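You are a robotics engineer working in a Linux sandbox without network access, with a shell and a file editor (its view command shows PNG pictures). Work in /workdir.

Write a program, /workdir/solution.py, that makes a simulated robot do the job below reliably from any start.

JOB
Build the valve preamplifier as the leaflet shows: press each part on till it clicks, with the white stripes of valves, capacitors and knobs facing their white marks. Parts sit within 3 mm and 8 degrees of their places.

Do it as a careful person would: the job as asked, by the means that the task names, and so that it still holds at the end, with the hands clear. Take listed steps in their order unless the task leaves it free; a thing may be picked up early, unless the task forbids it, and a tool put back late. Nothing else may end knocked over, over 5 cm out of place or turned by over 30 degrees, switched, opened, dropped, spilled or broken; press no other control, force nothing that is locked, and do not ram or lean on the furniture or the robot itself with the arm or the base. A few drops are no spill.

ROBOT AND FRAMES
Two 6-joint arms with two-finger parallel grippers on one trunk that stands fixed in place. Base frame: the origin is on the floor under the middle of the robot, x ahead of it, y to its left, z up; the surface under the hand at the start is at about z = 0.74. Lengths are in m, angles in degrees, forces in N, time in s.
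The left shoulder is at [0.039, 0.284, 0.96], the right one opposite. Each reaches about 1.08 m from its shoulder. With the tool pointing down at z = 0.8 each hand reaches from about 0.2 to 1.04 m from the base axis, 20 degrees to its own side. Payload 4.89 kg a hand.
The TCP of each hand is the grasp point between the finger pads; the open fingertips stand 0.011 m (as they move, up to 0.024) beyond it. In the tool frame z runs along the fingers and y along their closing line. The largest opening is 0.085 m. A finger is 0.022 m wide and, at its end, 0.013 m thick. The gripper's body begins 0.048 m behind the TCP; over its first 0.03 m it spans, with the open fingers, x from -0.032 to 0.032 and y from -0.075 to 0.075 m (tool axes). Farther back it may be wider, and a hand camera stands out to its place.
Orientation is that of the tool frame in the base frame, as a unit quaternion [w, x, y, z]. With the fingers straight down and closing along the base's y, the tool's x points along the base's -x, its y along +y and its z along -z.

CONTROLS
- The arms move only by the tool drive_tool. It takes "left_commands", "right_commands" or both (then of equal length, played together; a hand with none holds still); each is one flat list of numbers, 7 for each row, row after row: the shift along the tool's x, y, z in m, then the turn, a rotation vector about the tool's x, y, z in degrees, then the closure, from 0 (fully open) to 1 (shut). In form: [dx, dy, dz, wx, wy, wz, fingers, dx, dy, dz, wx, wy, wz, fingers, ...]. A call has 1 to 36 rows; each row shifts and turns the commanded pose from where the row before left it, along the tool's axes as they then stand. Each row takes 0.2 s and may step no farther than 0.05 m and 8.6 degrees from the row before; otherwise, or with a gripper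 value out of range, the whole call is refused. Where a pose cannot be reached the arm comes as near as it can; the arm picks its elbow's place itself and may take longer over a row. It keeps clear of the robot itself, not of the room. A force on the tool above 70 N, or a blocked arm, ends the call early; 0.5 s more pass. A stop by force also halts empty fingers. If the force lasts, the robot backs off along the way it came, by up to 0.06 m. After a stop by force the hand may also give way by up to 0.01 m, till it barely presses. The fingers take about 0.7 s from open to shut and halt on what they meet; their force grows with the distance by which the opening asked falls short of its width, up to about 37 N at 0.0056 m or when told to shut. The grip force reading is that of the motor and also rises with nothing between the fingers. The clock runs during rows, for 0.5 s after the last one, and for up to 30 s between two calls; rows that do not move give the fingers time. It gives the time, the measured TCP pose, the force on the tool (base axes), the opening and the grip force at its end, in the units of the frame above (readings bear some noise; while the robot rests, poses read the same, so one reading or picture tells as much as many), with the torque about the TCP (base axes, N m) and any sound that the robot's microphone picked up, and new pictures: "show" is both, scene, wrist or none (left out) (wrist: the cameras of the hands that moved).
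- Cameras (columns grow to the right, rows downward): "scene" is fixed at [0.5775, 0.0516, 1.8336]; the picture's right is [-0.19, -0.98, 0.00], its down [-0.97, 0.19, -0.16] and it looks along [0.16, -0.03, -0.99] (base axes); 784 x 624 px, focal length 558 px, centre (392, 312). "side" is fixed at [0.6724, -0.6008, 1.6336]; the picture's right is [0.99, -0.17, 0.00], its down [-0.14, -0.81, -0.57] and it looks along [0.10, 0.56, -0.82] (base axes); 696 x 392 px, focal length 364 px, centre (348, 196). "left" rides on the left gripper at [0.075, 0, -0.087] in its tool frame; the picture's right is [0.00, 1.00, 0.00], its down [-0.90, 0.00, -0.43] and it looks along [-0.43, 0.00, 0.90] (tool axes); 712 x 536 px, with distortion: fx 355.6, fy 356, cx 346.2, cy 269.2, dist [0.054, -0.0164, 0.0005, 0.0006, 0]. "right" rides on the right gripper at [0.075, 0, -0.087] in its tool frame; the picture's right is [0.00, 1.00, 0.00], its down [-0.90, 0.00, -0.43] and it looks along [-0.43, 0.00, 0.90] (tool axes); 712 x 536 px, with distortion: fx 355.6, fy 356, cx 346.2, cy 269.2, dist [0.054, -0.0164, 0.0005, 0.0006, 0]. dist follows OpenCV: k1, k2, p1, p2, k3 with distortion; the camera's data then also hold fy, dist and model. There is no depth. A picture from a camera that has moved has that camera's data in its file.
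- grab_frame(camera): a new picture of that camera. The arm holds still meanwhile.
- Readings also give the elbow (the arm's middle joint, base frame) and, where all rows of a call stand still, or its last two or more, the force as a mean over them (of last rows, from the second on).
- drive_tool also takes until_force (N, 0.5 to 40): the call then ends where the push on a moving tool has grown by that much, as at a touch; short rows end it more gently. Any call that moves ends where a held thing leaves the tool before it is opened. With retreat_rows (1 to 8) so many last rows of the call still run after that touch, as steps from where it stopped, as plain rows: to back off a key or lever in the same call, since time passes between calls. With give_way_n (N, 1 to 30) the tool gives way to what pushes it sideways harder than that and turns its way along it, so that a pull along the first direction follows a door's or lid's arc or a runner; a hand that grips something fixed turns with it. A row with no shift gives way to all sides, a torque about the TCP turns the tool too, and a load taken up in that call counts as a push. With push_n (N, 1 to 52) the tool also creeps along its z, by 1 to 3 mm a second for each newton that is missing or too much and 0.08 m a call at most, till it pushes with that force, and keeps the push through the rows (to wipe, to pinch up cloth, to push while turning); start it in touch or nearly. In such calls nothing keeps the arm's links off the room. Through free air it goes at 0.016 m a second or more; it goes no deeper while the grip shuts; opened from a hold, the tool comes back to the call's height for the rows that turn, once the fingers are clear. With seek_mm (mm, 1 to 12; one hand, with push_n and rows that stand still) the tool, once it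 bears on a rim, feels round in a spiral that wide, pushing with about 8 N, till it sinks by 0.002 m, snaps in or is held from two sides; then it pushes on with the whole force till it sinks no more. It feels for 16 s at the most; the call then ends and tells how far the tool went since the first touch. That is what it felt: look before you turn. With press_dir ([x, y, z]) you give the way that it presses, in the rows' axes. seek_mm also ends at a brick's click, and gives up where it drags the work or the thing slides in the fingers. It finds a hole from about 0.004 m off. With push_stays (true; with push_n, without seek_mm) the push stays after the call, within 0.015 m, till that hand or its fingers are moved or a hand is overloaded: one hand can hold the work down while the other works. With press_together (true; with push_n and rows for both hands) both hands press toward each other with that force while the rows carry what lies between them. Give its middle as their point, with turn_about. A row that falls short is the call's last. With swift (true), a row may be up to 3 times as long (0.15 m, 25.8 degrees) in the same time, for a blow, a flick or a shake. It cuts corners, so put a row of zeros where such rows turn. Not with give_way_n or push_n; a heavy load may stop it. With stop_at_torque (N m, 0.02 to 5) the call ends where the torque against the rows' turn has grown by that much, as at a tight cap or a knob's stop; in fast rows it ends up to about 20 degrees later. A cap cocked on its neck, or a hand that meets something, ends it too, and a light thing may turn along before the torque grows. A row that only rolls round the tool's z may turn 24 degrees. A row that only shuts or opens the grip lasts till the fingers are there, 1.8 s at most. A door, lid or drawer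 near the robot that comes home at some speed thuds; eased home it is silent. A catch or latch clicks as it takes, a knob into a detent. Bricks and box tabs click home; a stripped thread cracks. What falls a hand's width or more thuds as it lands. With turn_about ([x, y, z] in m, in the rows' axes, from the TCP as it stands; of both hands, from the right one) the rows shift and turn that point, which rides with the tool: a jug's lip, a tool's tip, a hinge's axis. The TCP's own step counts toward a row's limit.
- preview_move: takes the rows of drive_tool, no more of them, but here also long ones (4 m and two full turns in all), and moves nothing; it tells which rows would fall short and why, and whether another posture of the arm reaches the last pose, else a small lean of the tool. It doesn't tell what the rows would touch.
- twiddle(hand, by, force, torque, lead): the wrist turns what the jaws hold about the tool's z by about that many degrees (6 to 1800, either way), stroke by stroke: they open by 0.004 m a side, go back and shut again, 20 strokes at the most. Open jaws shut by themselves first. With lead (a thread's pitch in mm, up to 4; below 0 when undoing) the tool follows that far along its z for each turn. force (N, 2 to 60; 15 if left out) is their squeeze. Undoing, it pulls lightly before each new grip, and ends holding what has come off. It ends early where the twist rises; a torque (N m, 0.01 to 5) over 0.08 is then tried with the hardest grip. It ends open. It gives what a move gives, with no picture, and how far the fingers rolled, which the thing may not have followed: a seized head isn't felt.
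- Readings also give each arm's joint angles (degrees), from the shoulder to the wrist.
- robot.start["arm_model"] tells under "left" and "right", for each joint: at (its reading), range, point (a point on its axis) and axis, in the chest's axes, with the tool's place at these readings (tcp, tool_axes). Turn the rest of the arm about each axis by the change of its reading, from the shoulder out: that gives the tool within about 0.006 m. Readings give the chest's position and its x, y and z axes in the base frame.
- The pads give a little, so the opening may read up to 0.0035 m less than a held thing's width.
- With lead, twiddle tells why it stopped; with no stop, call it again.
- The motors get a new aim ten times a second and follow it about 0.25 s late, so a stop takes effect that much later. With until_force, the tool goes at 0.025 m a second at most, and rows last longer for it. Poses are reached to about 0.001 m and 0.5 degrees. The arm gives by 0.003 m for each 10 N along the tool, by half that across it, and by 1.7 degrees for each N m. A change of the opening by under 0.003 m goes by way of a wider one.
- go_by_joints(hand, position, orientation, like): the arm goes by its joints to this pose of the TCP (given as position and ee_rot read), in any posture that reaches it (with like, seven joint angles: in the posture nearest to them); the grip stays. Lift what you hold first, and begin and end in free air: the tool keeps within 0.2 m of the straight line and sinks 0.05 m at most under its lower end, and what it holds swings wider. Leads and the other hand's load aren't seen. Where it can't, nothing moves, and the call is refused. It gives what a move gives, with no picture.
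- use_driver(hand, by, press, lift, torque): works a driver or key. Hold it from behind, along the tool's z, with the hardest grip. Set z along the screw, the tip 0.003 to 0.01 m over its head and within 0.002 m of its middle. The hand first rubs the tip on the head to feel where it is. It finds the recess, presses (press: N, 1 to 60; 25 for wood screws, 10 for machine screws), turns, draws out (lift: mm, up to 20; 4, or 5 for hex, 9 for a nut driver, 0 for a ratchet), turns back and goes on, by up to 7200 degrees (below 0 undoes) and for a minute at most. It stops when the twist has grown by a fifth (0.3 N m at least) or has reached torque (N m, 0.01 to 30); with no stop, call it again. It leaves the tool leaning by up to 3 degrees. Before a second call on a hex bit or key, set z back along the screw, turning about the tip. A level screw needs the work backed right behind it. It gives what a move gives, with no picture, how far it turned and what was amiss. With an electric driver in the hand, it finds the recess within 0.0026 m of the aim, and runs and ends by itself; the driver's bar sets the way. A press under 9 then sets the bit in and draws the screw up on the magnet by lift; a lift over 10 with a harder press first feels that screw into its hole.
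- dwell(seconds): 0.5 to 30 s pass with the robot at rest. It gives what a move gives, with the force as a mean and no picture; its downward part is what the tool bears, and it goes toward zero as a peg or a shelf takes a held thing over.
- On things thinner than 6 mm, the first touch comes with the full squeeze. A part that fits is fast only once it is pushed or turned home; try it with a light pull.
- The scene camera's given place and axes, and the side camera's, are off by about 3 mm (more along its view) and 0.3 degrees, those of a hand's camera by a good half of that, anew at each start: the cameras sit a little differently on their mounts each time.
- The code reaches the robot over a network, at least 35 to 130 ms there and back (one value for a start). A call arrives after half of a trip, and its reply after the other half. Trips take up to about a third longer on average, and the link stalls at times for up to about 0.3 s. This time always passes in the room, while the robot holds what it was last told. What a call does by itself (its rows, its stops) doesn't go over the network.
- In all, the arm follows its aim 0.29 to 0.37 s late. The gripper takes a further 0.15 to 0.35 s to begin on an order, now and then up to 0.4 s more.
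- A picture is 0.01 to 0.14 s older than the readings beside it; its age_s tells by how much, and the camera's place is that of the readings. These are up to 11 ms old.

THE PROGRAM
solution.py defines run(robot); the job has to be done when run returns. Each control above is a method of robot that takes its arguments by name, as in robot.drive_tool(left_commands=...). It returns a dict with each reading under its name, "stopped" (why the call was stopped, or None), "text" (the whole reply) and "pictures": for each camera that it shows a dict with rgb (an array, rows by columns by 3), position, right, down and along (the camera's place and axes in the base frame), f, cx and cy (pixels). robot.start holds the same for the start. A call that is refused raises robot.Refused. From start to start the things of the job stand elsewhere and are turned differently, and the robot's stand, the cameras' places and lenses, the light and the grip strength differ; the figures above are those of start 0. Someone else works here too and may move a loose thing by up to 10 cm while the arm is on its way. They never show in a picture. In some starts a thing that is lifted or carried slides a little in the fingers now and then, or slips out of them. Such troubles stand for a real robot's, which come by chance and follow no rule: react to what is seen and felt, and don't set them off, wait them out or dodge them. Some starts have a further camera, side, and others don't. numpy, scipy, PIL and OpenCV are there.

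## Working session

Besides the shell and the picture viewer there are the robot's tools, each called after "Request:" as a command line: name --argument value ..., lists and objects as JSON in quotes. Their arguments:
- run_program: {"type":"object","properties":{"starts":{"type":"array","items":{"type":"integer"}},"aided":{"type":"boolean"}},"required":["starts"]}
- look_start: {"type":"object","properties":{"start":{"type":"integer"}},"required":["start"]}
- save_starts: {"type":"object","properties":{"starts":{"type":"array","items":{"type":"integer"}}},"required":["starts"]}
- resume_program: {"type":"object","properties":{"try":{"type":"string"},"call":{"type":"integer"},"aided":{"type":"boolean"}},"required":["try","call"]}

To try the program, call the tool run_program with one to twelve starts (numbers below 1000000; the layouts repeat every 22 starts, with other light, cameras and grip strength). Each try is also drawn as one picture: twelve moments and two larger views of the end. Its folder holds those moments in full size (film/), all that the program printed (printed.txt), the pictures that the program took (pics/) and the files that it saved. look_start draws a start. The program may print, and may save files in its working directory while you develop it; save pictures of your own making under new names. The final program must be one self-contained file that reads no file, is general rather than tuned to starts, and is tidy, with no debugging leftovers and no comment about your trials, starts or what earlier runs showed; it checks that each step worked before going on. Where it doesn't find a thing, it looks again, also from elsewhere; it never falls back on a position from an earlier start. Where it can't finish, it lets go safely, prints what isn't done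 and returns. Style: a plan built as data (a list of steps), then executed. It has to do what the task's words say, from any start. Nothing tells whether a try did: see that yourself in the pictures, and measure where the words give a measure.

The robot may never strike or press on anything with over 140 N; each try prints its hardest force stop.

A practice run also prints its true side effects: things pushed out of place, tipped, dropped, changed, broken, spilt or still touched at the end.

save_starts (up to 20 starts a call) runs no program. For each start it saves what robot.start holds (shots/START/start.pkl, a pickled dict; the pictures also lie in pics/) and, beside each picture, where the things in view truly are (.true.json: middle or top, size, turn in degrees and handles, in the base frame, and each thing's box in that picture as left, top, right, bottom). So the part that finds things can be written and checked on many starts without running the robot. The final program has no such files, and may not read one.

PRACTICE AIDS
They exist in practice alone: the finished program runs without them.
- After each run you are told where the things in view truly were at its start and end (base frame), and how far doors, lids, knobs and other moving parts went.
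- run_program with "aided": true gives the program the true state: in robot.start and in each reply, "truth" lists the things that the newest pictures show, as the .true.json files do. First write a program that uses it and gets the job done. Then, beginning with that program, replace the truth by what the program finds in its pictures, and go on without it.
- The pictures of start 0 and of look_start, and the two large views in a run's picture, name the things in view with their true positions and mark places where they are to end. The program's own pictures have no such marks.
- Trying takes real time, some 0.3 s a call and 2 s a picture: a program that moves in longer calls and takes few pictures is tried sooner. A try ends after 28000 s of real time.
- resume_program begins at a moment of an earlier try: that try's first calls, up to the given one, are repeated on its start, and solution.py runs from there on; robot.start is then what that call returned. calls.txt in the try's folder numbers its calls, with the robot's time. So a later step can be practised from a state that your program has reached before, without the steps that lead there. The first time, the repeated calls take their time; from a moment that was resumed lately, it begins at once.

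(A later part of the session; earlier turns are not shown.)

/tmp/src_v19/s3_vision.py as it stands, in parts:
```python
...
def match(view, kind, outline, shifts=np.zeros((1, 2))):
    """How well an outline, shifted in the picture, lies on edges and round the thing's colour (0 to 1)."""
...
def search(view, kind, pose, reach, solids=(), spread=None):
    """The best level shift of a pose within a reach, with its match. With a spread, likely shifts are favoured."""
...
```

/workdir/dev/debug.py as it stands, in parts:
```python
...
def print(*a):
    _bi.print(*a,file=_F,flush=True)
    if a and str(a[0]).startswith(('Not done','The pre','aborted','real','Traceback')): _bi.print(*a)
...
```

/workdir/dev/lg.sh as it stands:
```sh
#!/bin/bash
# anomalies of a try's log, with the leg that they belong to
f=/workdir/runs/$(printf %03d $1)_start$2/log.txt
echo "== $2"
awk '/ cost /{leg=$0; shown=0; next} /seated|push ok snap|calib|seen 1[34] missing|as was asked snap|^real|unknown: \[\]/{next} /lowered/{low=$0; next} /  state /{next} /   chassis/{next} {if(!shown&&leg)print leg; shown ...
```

View /workdir/runs/030_start223/film.png

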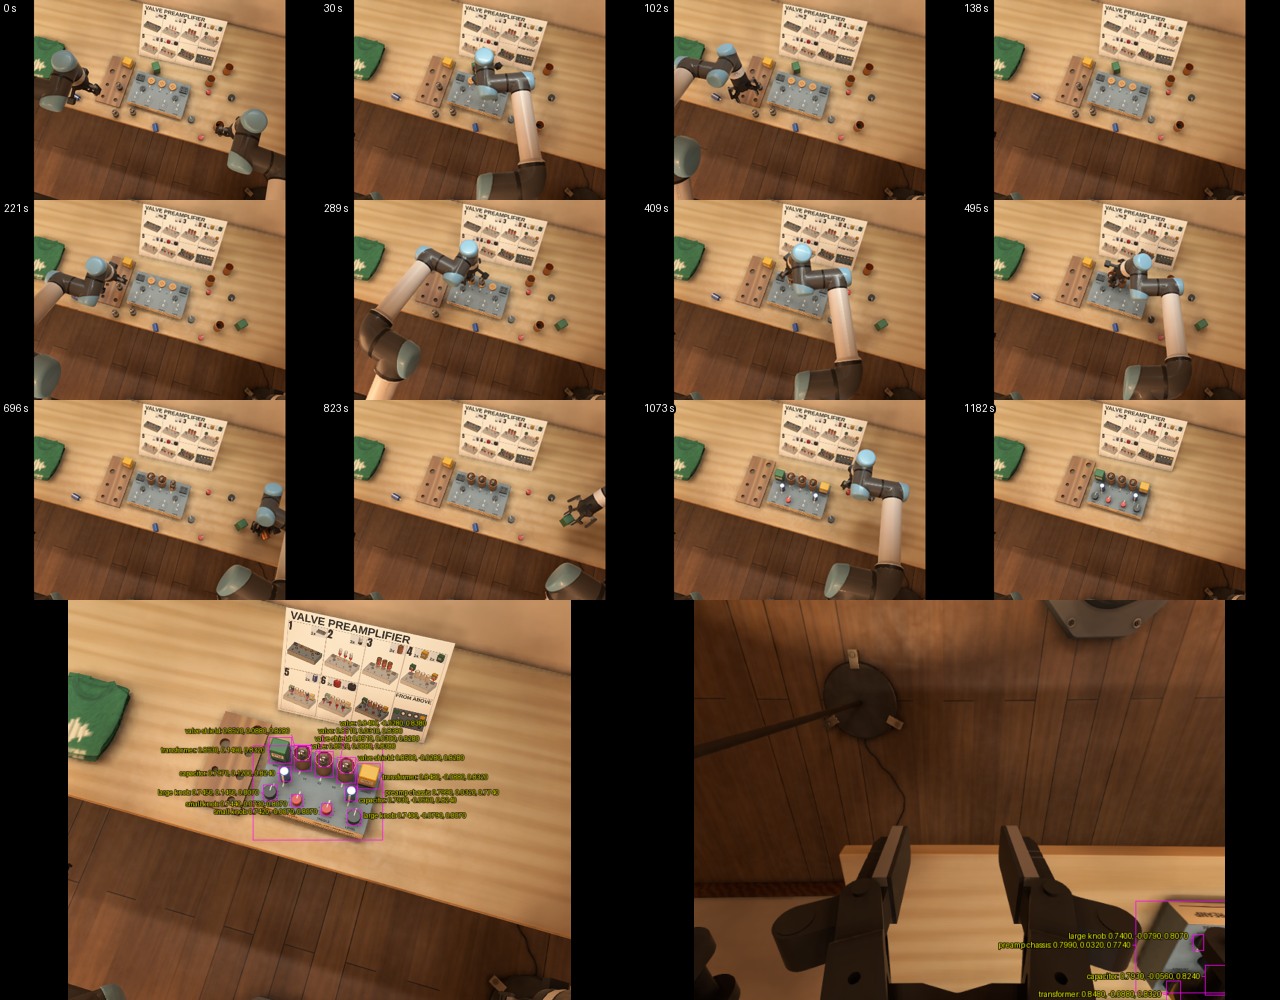

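```bash
cd /workdir; grep -c Setback runs/030_start*/log.txt; for s in 223 229 233 234 227; do W=175 dev/lg.sh 30 $s 42; done 2>&1 | cut -c1-175
```

```text
runs/030_start223/log.txt:4
runs/030_start224/log.txt:1
runs/030_start225/log.txt:1
runs/030_start226/log.txt:0
runs/030_start227/log.txt:2
runs/030_start228/log.txt:0
runs/030_start229/log.txt:0
runs/030_start230/log.txt:0
runs/030_start231/log.txt:0
runs/030_start232/log.txt:1
runs/030_start233/log.txt:6
runs/030_start234/log.txt:0
== 223
 22 88 board lost
 43 151 prepared; unknown: [('capacitor[0.628, 0.002, 0.753]L', True, False)]
123 389 shield V1: shield[0.949, -0.209, 0.774] right tilt 15 h 62 w 44 seat cost 0.5
140 426 r pop F [-0.4, 0.6, 0.5] w 0.0429
140 426 draw out 0.0175 True [-0.4 0.6 0.5]
Setback: shield V1 did not click
153 456 shield V1: shield[1.042, -0.288, 0.774] right tilt 30 h 61 w 44 seat cost 0.8
171 506 LOOSENED ['shield V2', 'shield V1']
171 506 LOOSENED []
Setback: a part popped loose; pressing on again: shield V2, shield V1
171 506 shield V2: shield[0.852, 0.03, 0.829] right tilt 15 h 62 w 44 seat cost 0.2
177 527 r snap F [2.7, 0.8, 2.2] w 0.0432
179 530 r pop F [-1.2, -0.1, -0.7] w 0.0432
179 530 draw out 0.015 True [-1.2 -0.1 -0.7]
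190 549 shield V1: shield[0.852, 0.089, 0.829] left tilt 0 h 62 w 44 seat cost 0.1
199 574 l pop F [-0.6, 0.0, 0.9] w 0.0436
201 576 draw out 0.015 True [-0.3 0.9 -0.4]
229 649 shield V3: shield[0.75, -0.533, 0.762]L right tilt 60 h 40 w 44 seat cost 2.6
244 680 bore down 20.0 depth 0.3 went [-0.5, -0.5, -7.1] [ 0.2 -0.4 4.2] False False
246 683 draw out 0.0175 True [ 0.8 0.4 -0.6]
Setback: shield V3 did not click
262 720 shield V3: shield[0.75, -0.533, 0.762]L right tilt 30 h 61 w 44 seat cost 0.9
276 766 r pop F [-0.2, 0.2, 1.0] w 0.0525
277 768 LOOSENED ['shield V3']
Setback: a part popped loose; pressing on again: shield V3
277 768 shield V3: shield[0.849, -0.029, 0.829] right tilt 15 h 62 w 44 seat cost 0.2
287 788 draw out 0.015 True [ 0.6 0.3 -1.1]
333 892 left capacitor: capacitor[0.672, 0.459, 0.753]L left tilt 60 h 34 w 26 seat cost 2.9
348 925 lowered 12.8 err[0.0, 0.0, 2.0] yaw-8 tilt0/0
349 941 l push ok F [-0.1, -0.4, 1.1] w 0.0265 [-0.0064, 0.0036, -0.0078]
350 942 bore down 20.0 depth 6.6 went [0.0, 0.0, -4.4] [ 0.5 -0.8 -8.9] False True
444 1140 knob LEVEL: black knob[0.896, -0.343, 0.75] right tilt 0 h 32 w 34 seat cost 0.6
The preamplifier is built.
== 229
 30 116 seen -valve[0.64, -0.127, 0.755]L +valve[0.65, -0.107, 0.786]
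 47 172 valve V2: valve[0.651, -0.106, 0.786] right tilt 15 h 50 w 30 seat cost 0.4
 57 214 lowered 10.6 err[-3.0, -2.0, -0.0] yaw-1 tilt0/1
 58 232 r push F [-0.2, 0.1, 13.0] w 0.028 [-0.0032, -0.0029, -0.0016]
 60 234 draw out 0.0062 True [1.5 0.3 2.4]
 65 240 lowered 10.2 notruth
 66 257 r push F [1.2, 1.8, 7.5] w 0.0276 [0.0029, -0.0047, -0.0003]
 68 260 draw out 0.0051 True [-0.3 0.5 0.8]
 71 264 lowered 10.0 notruth
 72 281 r push F [-1.1, 0.8, 8.0] w 0.0281 [-0.0013, 0.0057, -0.0006]
 74 284 draw out 0.0056 True [ 0. -0.3 -0.5]
 80 291 lowered 10.1 notruth
 81 304 r push ok F [-1.0, 0.5, 1.0] w 0.0281 [0.0023, -0.0022, -0.0063]
 82 306 bore down 20.0 depth 3.7 went [-0.2, 0.3, -3.5] [-0.6 0.4 -2.8] False True
295 869 knob LEVEL: black knob[0.8, -0.547, 0.75] right tilt 15 h 31 w 34 seat cost 1.2
The preamplifier is built.
== 233
 49 167 prepared; unknown: [('capacitor[1.029, -0.024, 0.753]L', True, False)]
 49 167 valve V2: capacitor[1.029, -0.024, 0.753]L right NUDGE lean 38 axis -79 way [-8.8, 44.1, 0.0] cost 0
 56 199 nudged, expect capacitor[1.02, 0.018, 0.753]L truth [([1.038, 0.005, 0.753], -178.0, 90)]
 63 221 valve V2: capacitor[1.037, -0.001, 0.753]L right NUDGE lean 38 axis -88 way [-1.0, 30.0, 0.0] cost 0
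 71 252 nudged, expect capacitor[1.036, 0.029, 0.753]L truth [([1.045, 0.024, 0.753], 173.0, 90)]
141 458 shield V2: shield[0.844, -0.496, 0.774] right tilt 0 h 62 w 44 seat cost 0.0
138 450 lowered 6.3 err[-0.0, 1.0, -0.0] yaw-1 tilt0/1
Setback: did not close on the shield
151 486 seen -shield[0.844, -0.496, 0.774] +shield[0.781, -0.458, 0.774]
180 558 shield V3: shield[0.731, -0.36, 0.774] right tilt 0 h 62 w 44 seat cost 0.0
186 574 r the held thing left the tool F [0.4, 0.0, 0.8] w 0.0002
Setback: the shield has left the fingers
189 579 seen +shield[0.796, -0.287, 0.774]
191 586 shield V3: shield[0.815, -0.287, 0.762]L right tilt 60 h 58 w 44 seat cost 1.7
197 603 r the held thing left the tool F [0.3, -0.3, 0.2] w 0.0
Setback: the shield has left the fingers
200 609 seen +shield[0.818, -0.285, 0.774]
229 678 transformer INPUT: green transformer[0.737, -0.385, 0.78] right tilt 15 h 44 w 37 seat cost 0.2
227 675 lowered 0.2 err[-1.0, -0.0, 0.0] yaw-180 tilt0/1
Setback: the green transformer has left the fingers
235 693 r the held thing left the tool F [0.0, -0.8, 0.0] w 0.0
237 697 seen +green transformer[0.747, -0.449, 0.78]
332 944 knob BASS: red knob[0.741, -0.287, 0.75] right tilt 15 h 32 w 26 seat cost 0.8
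341 968 r the held thing left the tool thud F [-1.1, -0.7, 0.3] w 0.0
Setback: the right arm was stopped on its way
343 972 seen +red knob[0.765, -0.404, 0.75]
349 989 knob BASS: red knob[0.652, -0.279, 0.75] right tilt 15 h 32 w 26 seat cost 0.9
359 1017 turned in hand -3.7
364 1027 turned in hand -4.1
368 1034 knob TREBLE: red knob[0.766, -0.404, 0.753]L right tilt 45 h 28 w 26 to [0.748, -0.275, 0.74] cost 7.3
378 1061 r the held thing left the tool thud F [-0.1, 0.4, 0.2] w 0.0
378 1061 lowered 68.3 err[-0.0, 0.0, 1.0] yaw1 tilt0/1
Setback: the red knob does not come to rest
381 1067 seen +red knob[0.751, -0.276, 0.75]
399 1107 knob GAIN: black knob[0.964, -0.524, 0.75] right tilt 15 h 31 w 34 seat cost 1.0
412 1137 turned in hand 3.4
416 1142 knob LEVEL: black knob[0.982, -0.393, 0.75] right tilt 15 h 31 w 34 seat cost 0.8
The preamplifier is built.
== 234
 55 193 prepared; unknown: [('capacitor[0.631, 0.041, 0.753]L', True, False)]
331 877 knob LEVEL: black knob[0.98, -0.054, 0.75] right tilt 30 h 30 w 34 seat cost 1.6
The preamplifier is built.
== 227
 54 194 prepared; unknown: [('capacitor[0.836, 0.346, 0.753]L', True, False), ('valve[1.0, 0.033, 0.786]', True, False), ('valve[0.999, 0.086, 0.786]', True, False)]
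201 605 transformer INPUT: green transformer[0.752, -0.334, 0.78] right tilt 30 h 44 w 37 seat cost 0.9
198 599 lowered 12.8 err[-0.0, -0.0, 0.0] yaw-14 tilt0/0
Setback: did not close on the green transformer
210 630 seen -green transformer[0.752, -0.334, 0.78] +green transformer[0.679, -0.385, 0.78]
228 677 transformer INPUT: green transformer[0.752, -0.335, 0.78] left tilt 45 h 42 w 37 seat cost 0.7
236 703 l the held thing left the tool thud F [1.2, 0.1, -0.5] w 0.0
Setback: the left arm was stopped on its way
238 708 seen -red knob[0.741, -0.234, 0.75] +green transformer[0.711, -0.238, 0.78] +red knob[0.904, -0.41, 0.75]
375 1048 knob LEVEL: black knob[0.663, -0.084, 0.75] right tilt 0 h 32 w 34 seat cost 0.7
The preamplifier is built.
```

```bash
cd /workdir; awk '$1>=110 && $1<=292 || /^Setback/' runs/030_start223/log.txt | cut -c1-170 | head -120; cat src/s7_arm.py
```

```text
117   377    chassis [-1.2, -2.5] 0.15 n 28
121   385     r   the force on the tool changed by as much as was asked snap F [4.3, 1.6, -1.4] w 0.0433
121   385    lowered -0.7 err[0.0, -0.0, 0.0] yaw139 tilt1/1
121   385    seated [-0.5, 0.4, -0.0]
123   389 shield V1: shield[0.949, -0.209, 0.774] right tilt 15 h 62 w 44 seat cost 0.5
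137   418    lowered 12.8 err[0.0, 0.0, -1.0] yaw8 tilt0/0
138   423     r push ok snap, pop F [0.0, 0.5, -0.3] w 0.0429  [0.0006, 0.0012, -0.0284]
140   426     r   pop F [-0.4, 0.6, 0.5] w 0.0429
140   426    draw out 0.0175 True [-0.4  0.6  0.5]
Setback: shield V1 did not click
140   426    state [('r', [0.852, 0.086, 0.858], [22.0, 65.0, 35.0, 113.0, 80.0, -38.0], 0.0429)]
145   437    lowered 0.9 notruth
151   453    chassis [1.2, 2.9] -0.07 n 47
153   456 shield V1: shield[1.042, -0.288, 0.774] right tilt 30 h 61 w 44 seat cost 0.8
165   490    chassis [0.5, -2.0] 0.26 n 15
168   497    lowered 13.0 err[0.0, 0.0, -0.0] yaw32 tilt0/0
169   503     r push ok snap F [-1.6, -1.3, 1.9] w 0.0428  [-0.0019, 0.0003, -0.02]
169   503    seated [-1.3, 0.4, -0.0]
171   506    LOOSENED ['shield V2', 'shield V1']
171   506    LOOSENED []
Setback: a part popped loose; pressing on again: shield V2, shield V1
171   506 shield V2: shield[0.852, 0.03, 0.829] right tilt 15 h 62 w 44 seat cost 0.2
177   527     r   snap F [2.7, 0.8, 2.2] w 0.0432
179   530     r   pop F [-1.2, -0.1, -0.7] w 0.0432
179   530    draw out 0.015 True [-1.2 -0.1 -0.7]
187   541    lowered 13.6 err[-0.0, -2.0, 1.0] yaw-101 tilt0/1
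188   545     r push ok snap F [0.5, 1.2, 0.8] w 0.0429  [-0.0011, 0.0, -0.0066]
188   545    seated [-0.9, -0.3, 0.0]
190   549 shield V1: shield[0.852, 0.089, 0.829] left tilt 0 h 62 w 44 seat cost 0.1
199   574     l   pop F [-0.6, 0.0, 0.9] w 0.0436
201   576    draw out 0.015 True [-0.3  0.9 -0.4]
204   580    chassis [0.8, 1.9] -0.19 n 44
207   587    lowered 13.7 err[-1.0, 1.0, 1.0] yaw153 tilt0/0
208   594     l push ok snap F [-0.1, -0.8, 1.2] w 0.0425  [-0.0022, -0.0007, -0.0341]
208   594    seated [-1.3, -0.8, 0.0]
210   596 shield V3: shield[0.949, -0.208, 0.774]L right tilt 150 h 7 w 44 to [0.728, -0.562, 0.762]L cost 7.2
223   634    lowered -0.3 err[0.0, -0.0, -1.0] yaw52 tilt90/90
225   637 shield V3: shield[0.756, -0.545, 0.762]L right tilt 45 h 60 w 44 seat cost 1.3
229   649 shield V3: shield[0.75, -0.533, 0.762]L right tilt 60 h 40 w 44 seat cost 2.6
241   677    lowered 0.3 err[0.0, 0.0, 1.0] yaw-155 tilt0/180
244   680    bore down 20.0 depth 0.3 went [-0.5, -0.5, -7.1] [ 0.2 -0.4  4.2] False False
246   683    draw out 0.0175 True [ 0.8  0.4 -0.6]
Setback: shield V3 did not click
246   683    state [('r', [0.842, -0.037, 0.845], [6.0, 58.0, 80.0, 184.0, 47.0, -34.0], 0.0442)]
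253   697    lowered 0.2 notruth
262   720 shield V3: shield[0.75, -0.533, 0.762]L right tilt 30 h 61 w 44 seat cost 0.9
270   749    chassis [-1.3, -3.2] 0.15 n 21
274   756    lowered 13.2 err[-0.0, -0.0, 1.0] yaw-21 tilt0/0
275   765     r push ok snap F [0.0, -0.1, -3.4] w 0.0431  [-0.0011, 0.0012, -0.039]
275   765    seated [0.6, 2.1, 0.0]
276   766     r   pop F [-0.2, 0.2, 1.0] w 0.0525
277   768    LOOSENED ['shield V3']
Setback: a part popped loose; pressing on again: shield V3
277   768 shield V3: shield[0.849, -0.029, 0.829] right tilt 15 h 62 w 44 seat cost 0.2
287   788    draw out 0.015 True [ 0.6  0.3 -1.1]
# ------------------------------------------------------------------ driving an arm

STRIDE, SWIVEL, MOST_ROWS = 0.046, 8.0, 36       # the most that a row shifts and turns, and rows to a call
TOUCH, PULL = 4.0, 9.0                           # the forces at which a guarded move and a light pull end
GIVE = 0.0007                                    # how far the arm gives for each newton that it presses with


def paced(effort):
    """Shares of a way, one for each row, that begin and end gently; 'effort' is its length in full rows."""
    count = int(np.ceil(effort)) + 2
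    speeds = np.minimum(np.minimum(np.arange(count) + 1, count - np.arange(count)), 3)
    return np.cumsum(speeds) / speeds.sum()


def between(start, goal, shares):
    """Poses on the straight way from one pose to another."""
    twist = Rotation.from_matrix(start[:3, :3].T @ goal[:3, :3]).as_rotvec()
    return pose_at(start[:3, 3] + shares[:, None] * (goal[:3, 3] - start[:3, 3]),
                   start[:3, :3] @ Rotation.from_rotvec(shares[:, None] * twist).as_matrix())


def effort_of(start, goal):
    return np.max(np.array(difference(start, goal)) / (STRIDE, SWIVEL))


class Arm:
    """One arm with its gripper and its camera."""

    def __init__(self, robot, hand):
        self.robot, self.hand = robot, hand
        self.mount = self.wood = None          # what is known of its camera
        self.leg = self.load = None            # the carry that it is on, and the part's pose in the tool's frame
        self.has_clicked = False
        self.pops = []                         # the tool's pose and width each time that a part was heard to pop loose
        self.read(robot.start)
        self.opening = self.width

    def read(self, reply):
        w, x, y, z = reply[f'{self.hand}_ee_rot']
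        self.pose = pose_at(reply[f'{self.hand}_position'], Rotation.from_quat([x, y, z, w]).as_matrix())
        self.joints = np.delete(reply[f'{self.hand}_joint angles'], 2)
        self.width, self.force = reply[f'{self.hand}_width'], np.array(reply[f'{self.hand}_contact_force'])
        self.stop = reply.get('stopped') or ''
        for sound in re.findall('snap|click|pop', str(reply.get('heard'))):
            self.has_clicked = sound != 'pop'
            if sound == 'pop':
                self.pops.append((self.pose, self.width))

    @property
    def is_parked(self):
        return difference(self.pose, parking(self.hand))[0] < 0.02

    @property
    def load_skin(self):
        return Thing(self.leg.part.kind, self.load).skin(0.02) if self.leg else np.zeros((0, 3))

    def follow(self, poses, **options):
        """Drives the tool through the poses, a row to each; tells whether it went all the way."""
        steps = inverse(np.array([self.pose, *poses[:-1]])) @ poses
        closure = np.clip(1.0 - self.opening / FULL_OPENING, 0.0, 1.0)
        rows = np.c_[steps[:, :3, 3], Rotation.from_matrix(steps[:, :3, :3]).as_rotvec(degrees=True), np.full(len(steps), closure)]
        for first in range(0, len(rows), MOST_ROWS):
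            reply = self.robot.drive_tool(**{f'{self.hand}_commands': rows[first:first + MOST_ROWS].ravel().tolist()}, **options)
            self.read(reply)
            if self.stop:
                return False
        return True

    def glide(self, *goals, **options):
        """Moves the tool straight to each pose in turn; tells whether it went all the way."""
        ways = [between(start, goal, paced(effort_of(start, goal))) for start, goal in zip((self.pose, *goals), goals)]
        return self.follow(np.concatenate(ways), **options)

    def feel_along(self, goal, force=TOUCH):
        """Moves slowly to a pose, or till the tool touches something."""
        count = int(np.ceil(max(2.0 * effort_of(self.pose, goal), 1.0)))
        self.follow(between(self.pose, goal, np.arange(1, count + 1) / count), until_force=force)

    def come_down(self, goal):
        """Feels its way down to a pose from right above it; tells whether it got there."""
        above = shifted(goal, (self.pose[2, 3] - goal[2, 3]) * Z)
        if np.any(np.array(difference(self.pose, above)) > (0.0025, 3.0)):
            self.glide(above)
        self.feel_along(goal)
        return self.pose[2, 3] - goal[2, 3] < (0.003 if self.stop else 0.007)

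    def rise(self):
        self.glide(shifted(self.pose, HOVER * Z))

    def settle(self, goal):
        """Takes out what is left of a move's error."""
        for _ in range(3):
            if np.all(np.array(difference(self.pose, goal)) < (0.0009, 0.6)):
                break
            self.follow([goal])

    def travel(self, goal, solids):
        """Moves through free air, round the solids."""
        path = plan_path(self.hand, self.pose, goal, max(self.width, self.opening), solids, self.load_skin)
        tools = forward_kinematics(self.hand, path)[0]
        efforts = np.cumsum([0.0] + [effort_of(*pair) + 1e-6 for pair in zip(tools, tools[1:])])
        joints = np.stack([np.interp(paced(efforts[-1]) * efforts[-1], efforts, column) for column in path.T], axis=1)
        has_arrived = self.follow([*forward_kinematics(self.hand, joints)[0], goal])
        if not has_arrived or np.any(np.array(difference(self.pose, goal)) > (0.008, 3.0)):
            raise Setback(f'the {self.hand} arm was stopped on its way')

    def set_opening(self, opening):
        self.opening = opening
        self.follow([self.pose])

    def is_closed_on(self, grip):
        return -0.0045 < self.width - grip.width < 0.003

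    def height_over(self, place):
        """How far above a place the held part is, unless it has slid in the fingers."""
        return (self.pose @ self.load)[2, 3] - place[2, 3]

    def push_home(self, force):
        """Presses straight down, feeling round for the hole; tells whether the part has found it."""
        self.follow([self.pose], push_n=force, seek_mm=5.0, press_dir=(-self.pose[2, :3]).tolist())
        return self.has_clicked or 'it sank' in self.stop

    def bear_down(self, force, depth):
        """Presses a part that has found its hole straight down by a depth, and eases off again."""
        goal = shifted(self.pose, -(depth + GIVE * force) * Z)
        self.feel_along(goal, force)
        if not self.stop:
            self.follow([self.pose] * 3)
            self.glide(shifted(self.pose, 0.85 * (self.pose[2, 3] - goal[2, 3]) * Z))

    def draw_out(self, height):
        """Lifts the gripped part with no more than a light pull; tells whether it came."""
        self.follow([self.pose] * 3)
        return self.glide(shifted(self.pose, height * Z), until_force=PULL + max(self.force[2], 0.0)) or self.width < 0.01

    def look(self):
        picture = self.robot.grab_frame(camera=self.hand)['pictures'][self.hand]
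        wood, share = wood_colour(picture['rgb'])
        if share > 0.1 or self.wood is None:
            self.wood = wood
        view = View(picture, np.zeros(6) if self.mount is None else self.mount, self.wood)
        view.screens = gripper_solids(self.pose, self.width)
        return view
```

```bash
cd /workdir; python3 - <<'E'
import glob,re,collections
import numpy as np
rows=collections.defaultdict(list); low=collections.defaultdict(list)
for f in sorted(glob.glob('runs/0[12-3]*_start*/log.txt')):
    run=int(f[5:8])
    if run<17: continue
    kind=None; last=None
    for l in open(f):
        m=re.match(r'\s*\d+\s+\d+ [\w ]+: ([a-z ]+)\[.* tilt (\d+) ',l)
        if m: kind=m[1]; tilt=int(m[2]); isseat=' seat ' in l
        m=re.search(r'lowered (\S+)',l)
        if m:
            last=float(m[1])
            if isseat: low[kind].append((last,'snap' in prev))
        m=re.search(r' [lr] push (.*?)F \[.*\] w \S+\s+\[(.*)\]',l)
        if m and isseat:
            d=[float(x)*1000 for x in m[2].split(',')]
            rows[kind].append((f[5:-8],tilt,last,round(d[2],1),m[1].strip()))
        prev=l
for k,v in rows.items():
    over=np.array([-r[3]-r[2] for r in v])
    print(k,'presses',len(low[k]),'snap on lowering',sum(s for _,s in low[k]),'pushes',len(v),'overtravel pct',np.percentile(over,[10,50,75,90,100]).round(1),collections.Counter(r[4] for r in v))
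for r in rows['shield']:
    if -r[3]-r[2]>4 or 'pop' in r[4] or 'snap' not in r[4]: print(r)
E
```

```text
valve presses 213 snap on lowering 0 pushes 198 overtravel pct [-3.8  0.1  0.4  0.7  1.2] Counter({'ok snap': 187, '': 6, 'ok': 5})
green transformer presses 67 snap on lowering 0 pushes 64 overtravel pct [-3.1 -0.6  0.3  0.8  1.5] Counter({'ok snap': 61, 'ok': 2, '': 1})
yellow transformer presses 68 snap on lowering 0 pushes 62 overtravel pct [-2.6 -0.1  0.4  0.7  4.3] Counter({'ok snap': 56, 'ok': 5, '': 1})
capacitor presses 151 snap on lowering 0 pushes 142 overtravel pct [-4.2 -0.1  0.4  0.6 13.1] Counter({'ok snap': 125, '': 12, 'ok': 4, 'pop': 1})
red knob presses 133 snap on lowering 46 pushes 78 overtravel pct [-9.7 -7.4  0.6  1.1  7.6] Counter({'ok snap': 78})
black knob presses 135 snap on lowering 45 pushes 80 overtravel pct [-9.8  0.2  0.8  1.   2.3] Counter({'ok snap': 80})
shield presses 222 snap on lowering 162 pushes 48 overtravel pct [-12.1  -1.2   1.2   6.7  25.8] Counter({'ok snap': 46, 'ok': 1, 'ok snap, pop': 1})
('018_start155', 30, 12.7, -3.4, 'ok')
('018_start155', 15, 12.9, -35.8, 'ok snap')
('018_start162', 0, 12.6, -18.1, 'ok snap')
('018_start162', 0, 12.9, -18.8, 'ok snap')
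('024_start196', 30, 12.9, -19.5, 'ok snap')
('030_start223', 15, 12.8, -28.4, 'ok snap, pop')
('030_start223', 30, 13.0, -20.0, 'ok snap')
('030_start223', 0, 13.7, -34.1, 'ok snap')
('030_start223', 30, 13.2, -39.0, 'ok snap')
```

```bash
cd /workdir; head -40 runs/030_start229/log.txt | cut -c1-190; sed -n 1,200p dev/debug.py | grep -n "chassis\|lowered\|seated\|picked" | cut -c1-260
```

```text
  3     6   seen 14 missing []
  9    30 calib right [0.6, 0.1, -4.5, -4.5, -2.2, 3.3] [0.8563, -0.1328] -1.25
 16    59 calib left [-0.5, 0.7, 0.7, 1.4, -3.4, 1.4] [0.8552, -0.1326] -0.91
 30   116   seen -valve[0.64, -0.127, 0.755]L +valve[0.65, -0.107, 0.786]
 47   172 prepared; unknown: []
 47   172 valve V2: valve[0.651, -0.106, 0.786] right tilt 15 h 50 w 30 seat cost 0.4
 57   214    lowered 10.6 err[-3.0, -2.0, -0.0] yaw-1 tilt0/1
 58   232     r push   F [-0.2, 0.1, 13.0] w 0.028  [-0.0032, -0.0029, -0.0016]
 60   234    draw out 0.0062 True [1.5 0.3 2.4]
 65   240    lowered 10.2 notruth
 66   257     r push   F [1.2, 1.8, 7.5] w 0.0276  [0.0029, -0.0047, -0.0003]
 68   260    draw out 0.0051 True [-0.3  0.5  0.8]
 71   264    lowered 10.0 notruth
 72   281     r push   F [-1.1, 0.8, 8.0] w 0.0281  [-0.0013, 0.0057, -0.0006]
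 74   284    draw out 0.0056 True [ 0.  -0.3 -0.5]
 80   291    lowered 10.1 notruth
 81   304     r push ok  F [-1.0, 0.5, 1.0] w 0.0281  [0.0023, -0.0022, -0.0063]
 82   306    bore down 20.0 depth 3.7 went [-0.2, 0.3, -3.5] [-0.6  0.4 -2.8] False True
 85   314     r push ok snap F [-2.2, 0.2, 2.9] w 0.0277  [0.0, 0.0006, -0.0018]
 85   314    seated [2.9, 0.6, -0.0]
 87   318 valve V1: valve[0.811, 0.235, 0.786] left tilt 15 h 50 w 30 seat cost 0.6
 99   352    lowered 4.0 err[-0.0, 0.0, -0.0] yaw0 tilt0/1
100   356     l push ok snap F [-0.2, 0.2, 1.3] w 0.0279  [0.0005, -0.0002, -0.0049]
100   356    seated [1.0, 0.6, -0.0]
102   359 valve V3: valve[0.658, -0.241, 0.786] right tilt 15 h 50 w 30 seat cost 0.6
117   399    lowered 4.5 err[1.0, 0.0, -0.0] yaw-0 tilt0/1
118   404     r push ok snap F [0.6, -0.5, 1.2] w 0.0282  [0.0, -0.0004, -0.0048]
118   404    seated [1.2, -0.3, 0.0]
120   407 shield V2: shield[0.821, -0.289, 0.774] right tilt 15 h 62 w 44 seat cost 0.1
130   434     r   the force on the tool changed by as much as was asked snap F [2.3, -0.9, -1.7] w 0.0435
130   434    lowered -1.0 err[-1.0, 0.0, -0.0] yaw45 tilt0/0
130   434    seated [-0.2, -0.8, -0.0]
132   437 shield V1: shield[0.746, -0.453, 0.774] right tilt 0 h 62 w 44 seat cost 0.0
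144   466     r   the force on the tool changed by as much as was asked snap F [-2.4, -0.8, -1.9] w 0.0434
144   466    lowered -0.5 err[-1.0, 0.0, -0.0] yaw21 tilt0/0
144   466    seated [-0.5, -0.3, 0.0]
146   469 shield V3: shield[0.966, -0.512, 0.774] right tilt 15 h 62 w 44 seat cost 0.1
156   496     r   the force on the tool changed by as much as was asked snap F [-0.4, -1.0, -0.9] w 0.0438
156   496    lowered -0.9 err[-1.0, -0.0, -0.0] yaw73 tilt0/0
156   496    seated [-0.2, -1.0, 0.0]
14:    return dict(chassis=f(b.chassis),board=f(b.board),leaflet=f(b.leaflet),held=f(b.held),loose=[f(t) for t in b.loose],done=[s.name for s in b.done],table=b.table and b.table.pose,upset=[k.name for k in b.upset],clutter=[(c.pose,c.half) for c in b.clutter]
46:_wrap(Builder,'calibrate',None,lambda o,c,B,h:_p('calib',h,_r(B.arms[h].mount),_r(B.bench.chassis.pose[:2,3],1,4),round(float(bearing(B.bench.chassis.pose[:3,0])),2)))
79:    p=B.bench.chassis.pose; a=B.arms[hand]
80:    if length(p[:2,3]-c[:2,3])>.0018: _p('   chassis',_r(p[:2,3]-c[:2,3]),'%.2f'%wrapped(bearing(p[:3,0])-bearing(c[:3,0])),'n',landmarks_in_sight(view,p,B.bench.solids(B.bench.chassis)).sum())
81:_wrap(Builder,'locate_chassis',lambda B,*a:B.bench.chassis.pose,_loc)
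82:_wrap(Builder,'lower',lambda B,a,*r:_err(a.leg.part.kind,a.pose@a.load),lambda o,c,B,a,*r:_p('   lowered %.1f'%(1000*o),c))
84:    if a.leg.part not in B.bench.loose: _p('   seated',_r((a.pose@a.load)[:3,3]-B.bench.seat(B.bench.done[-1])[:3,3]))
```

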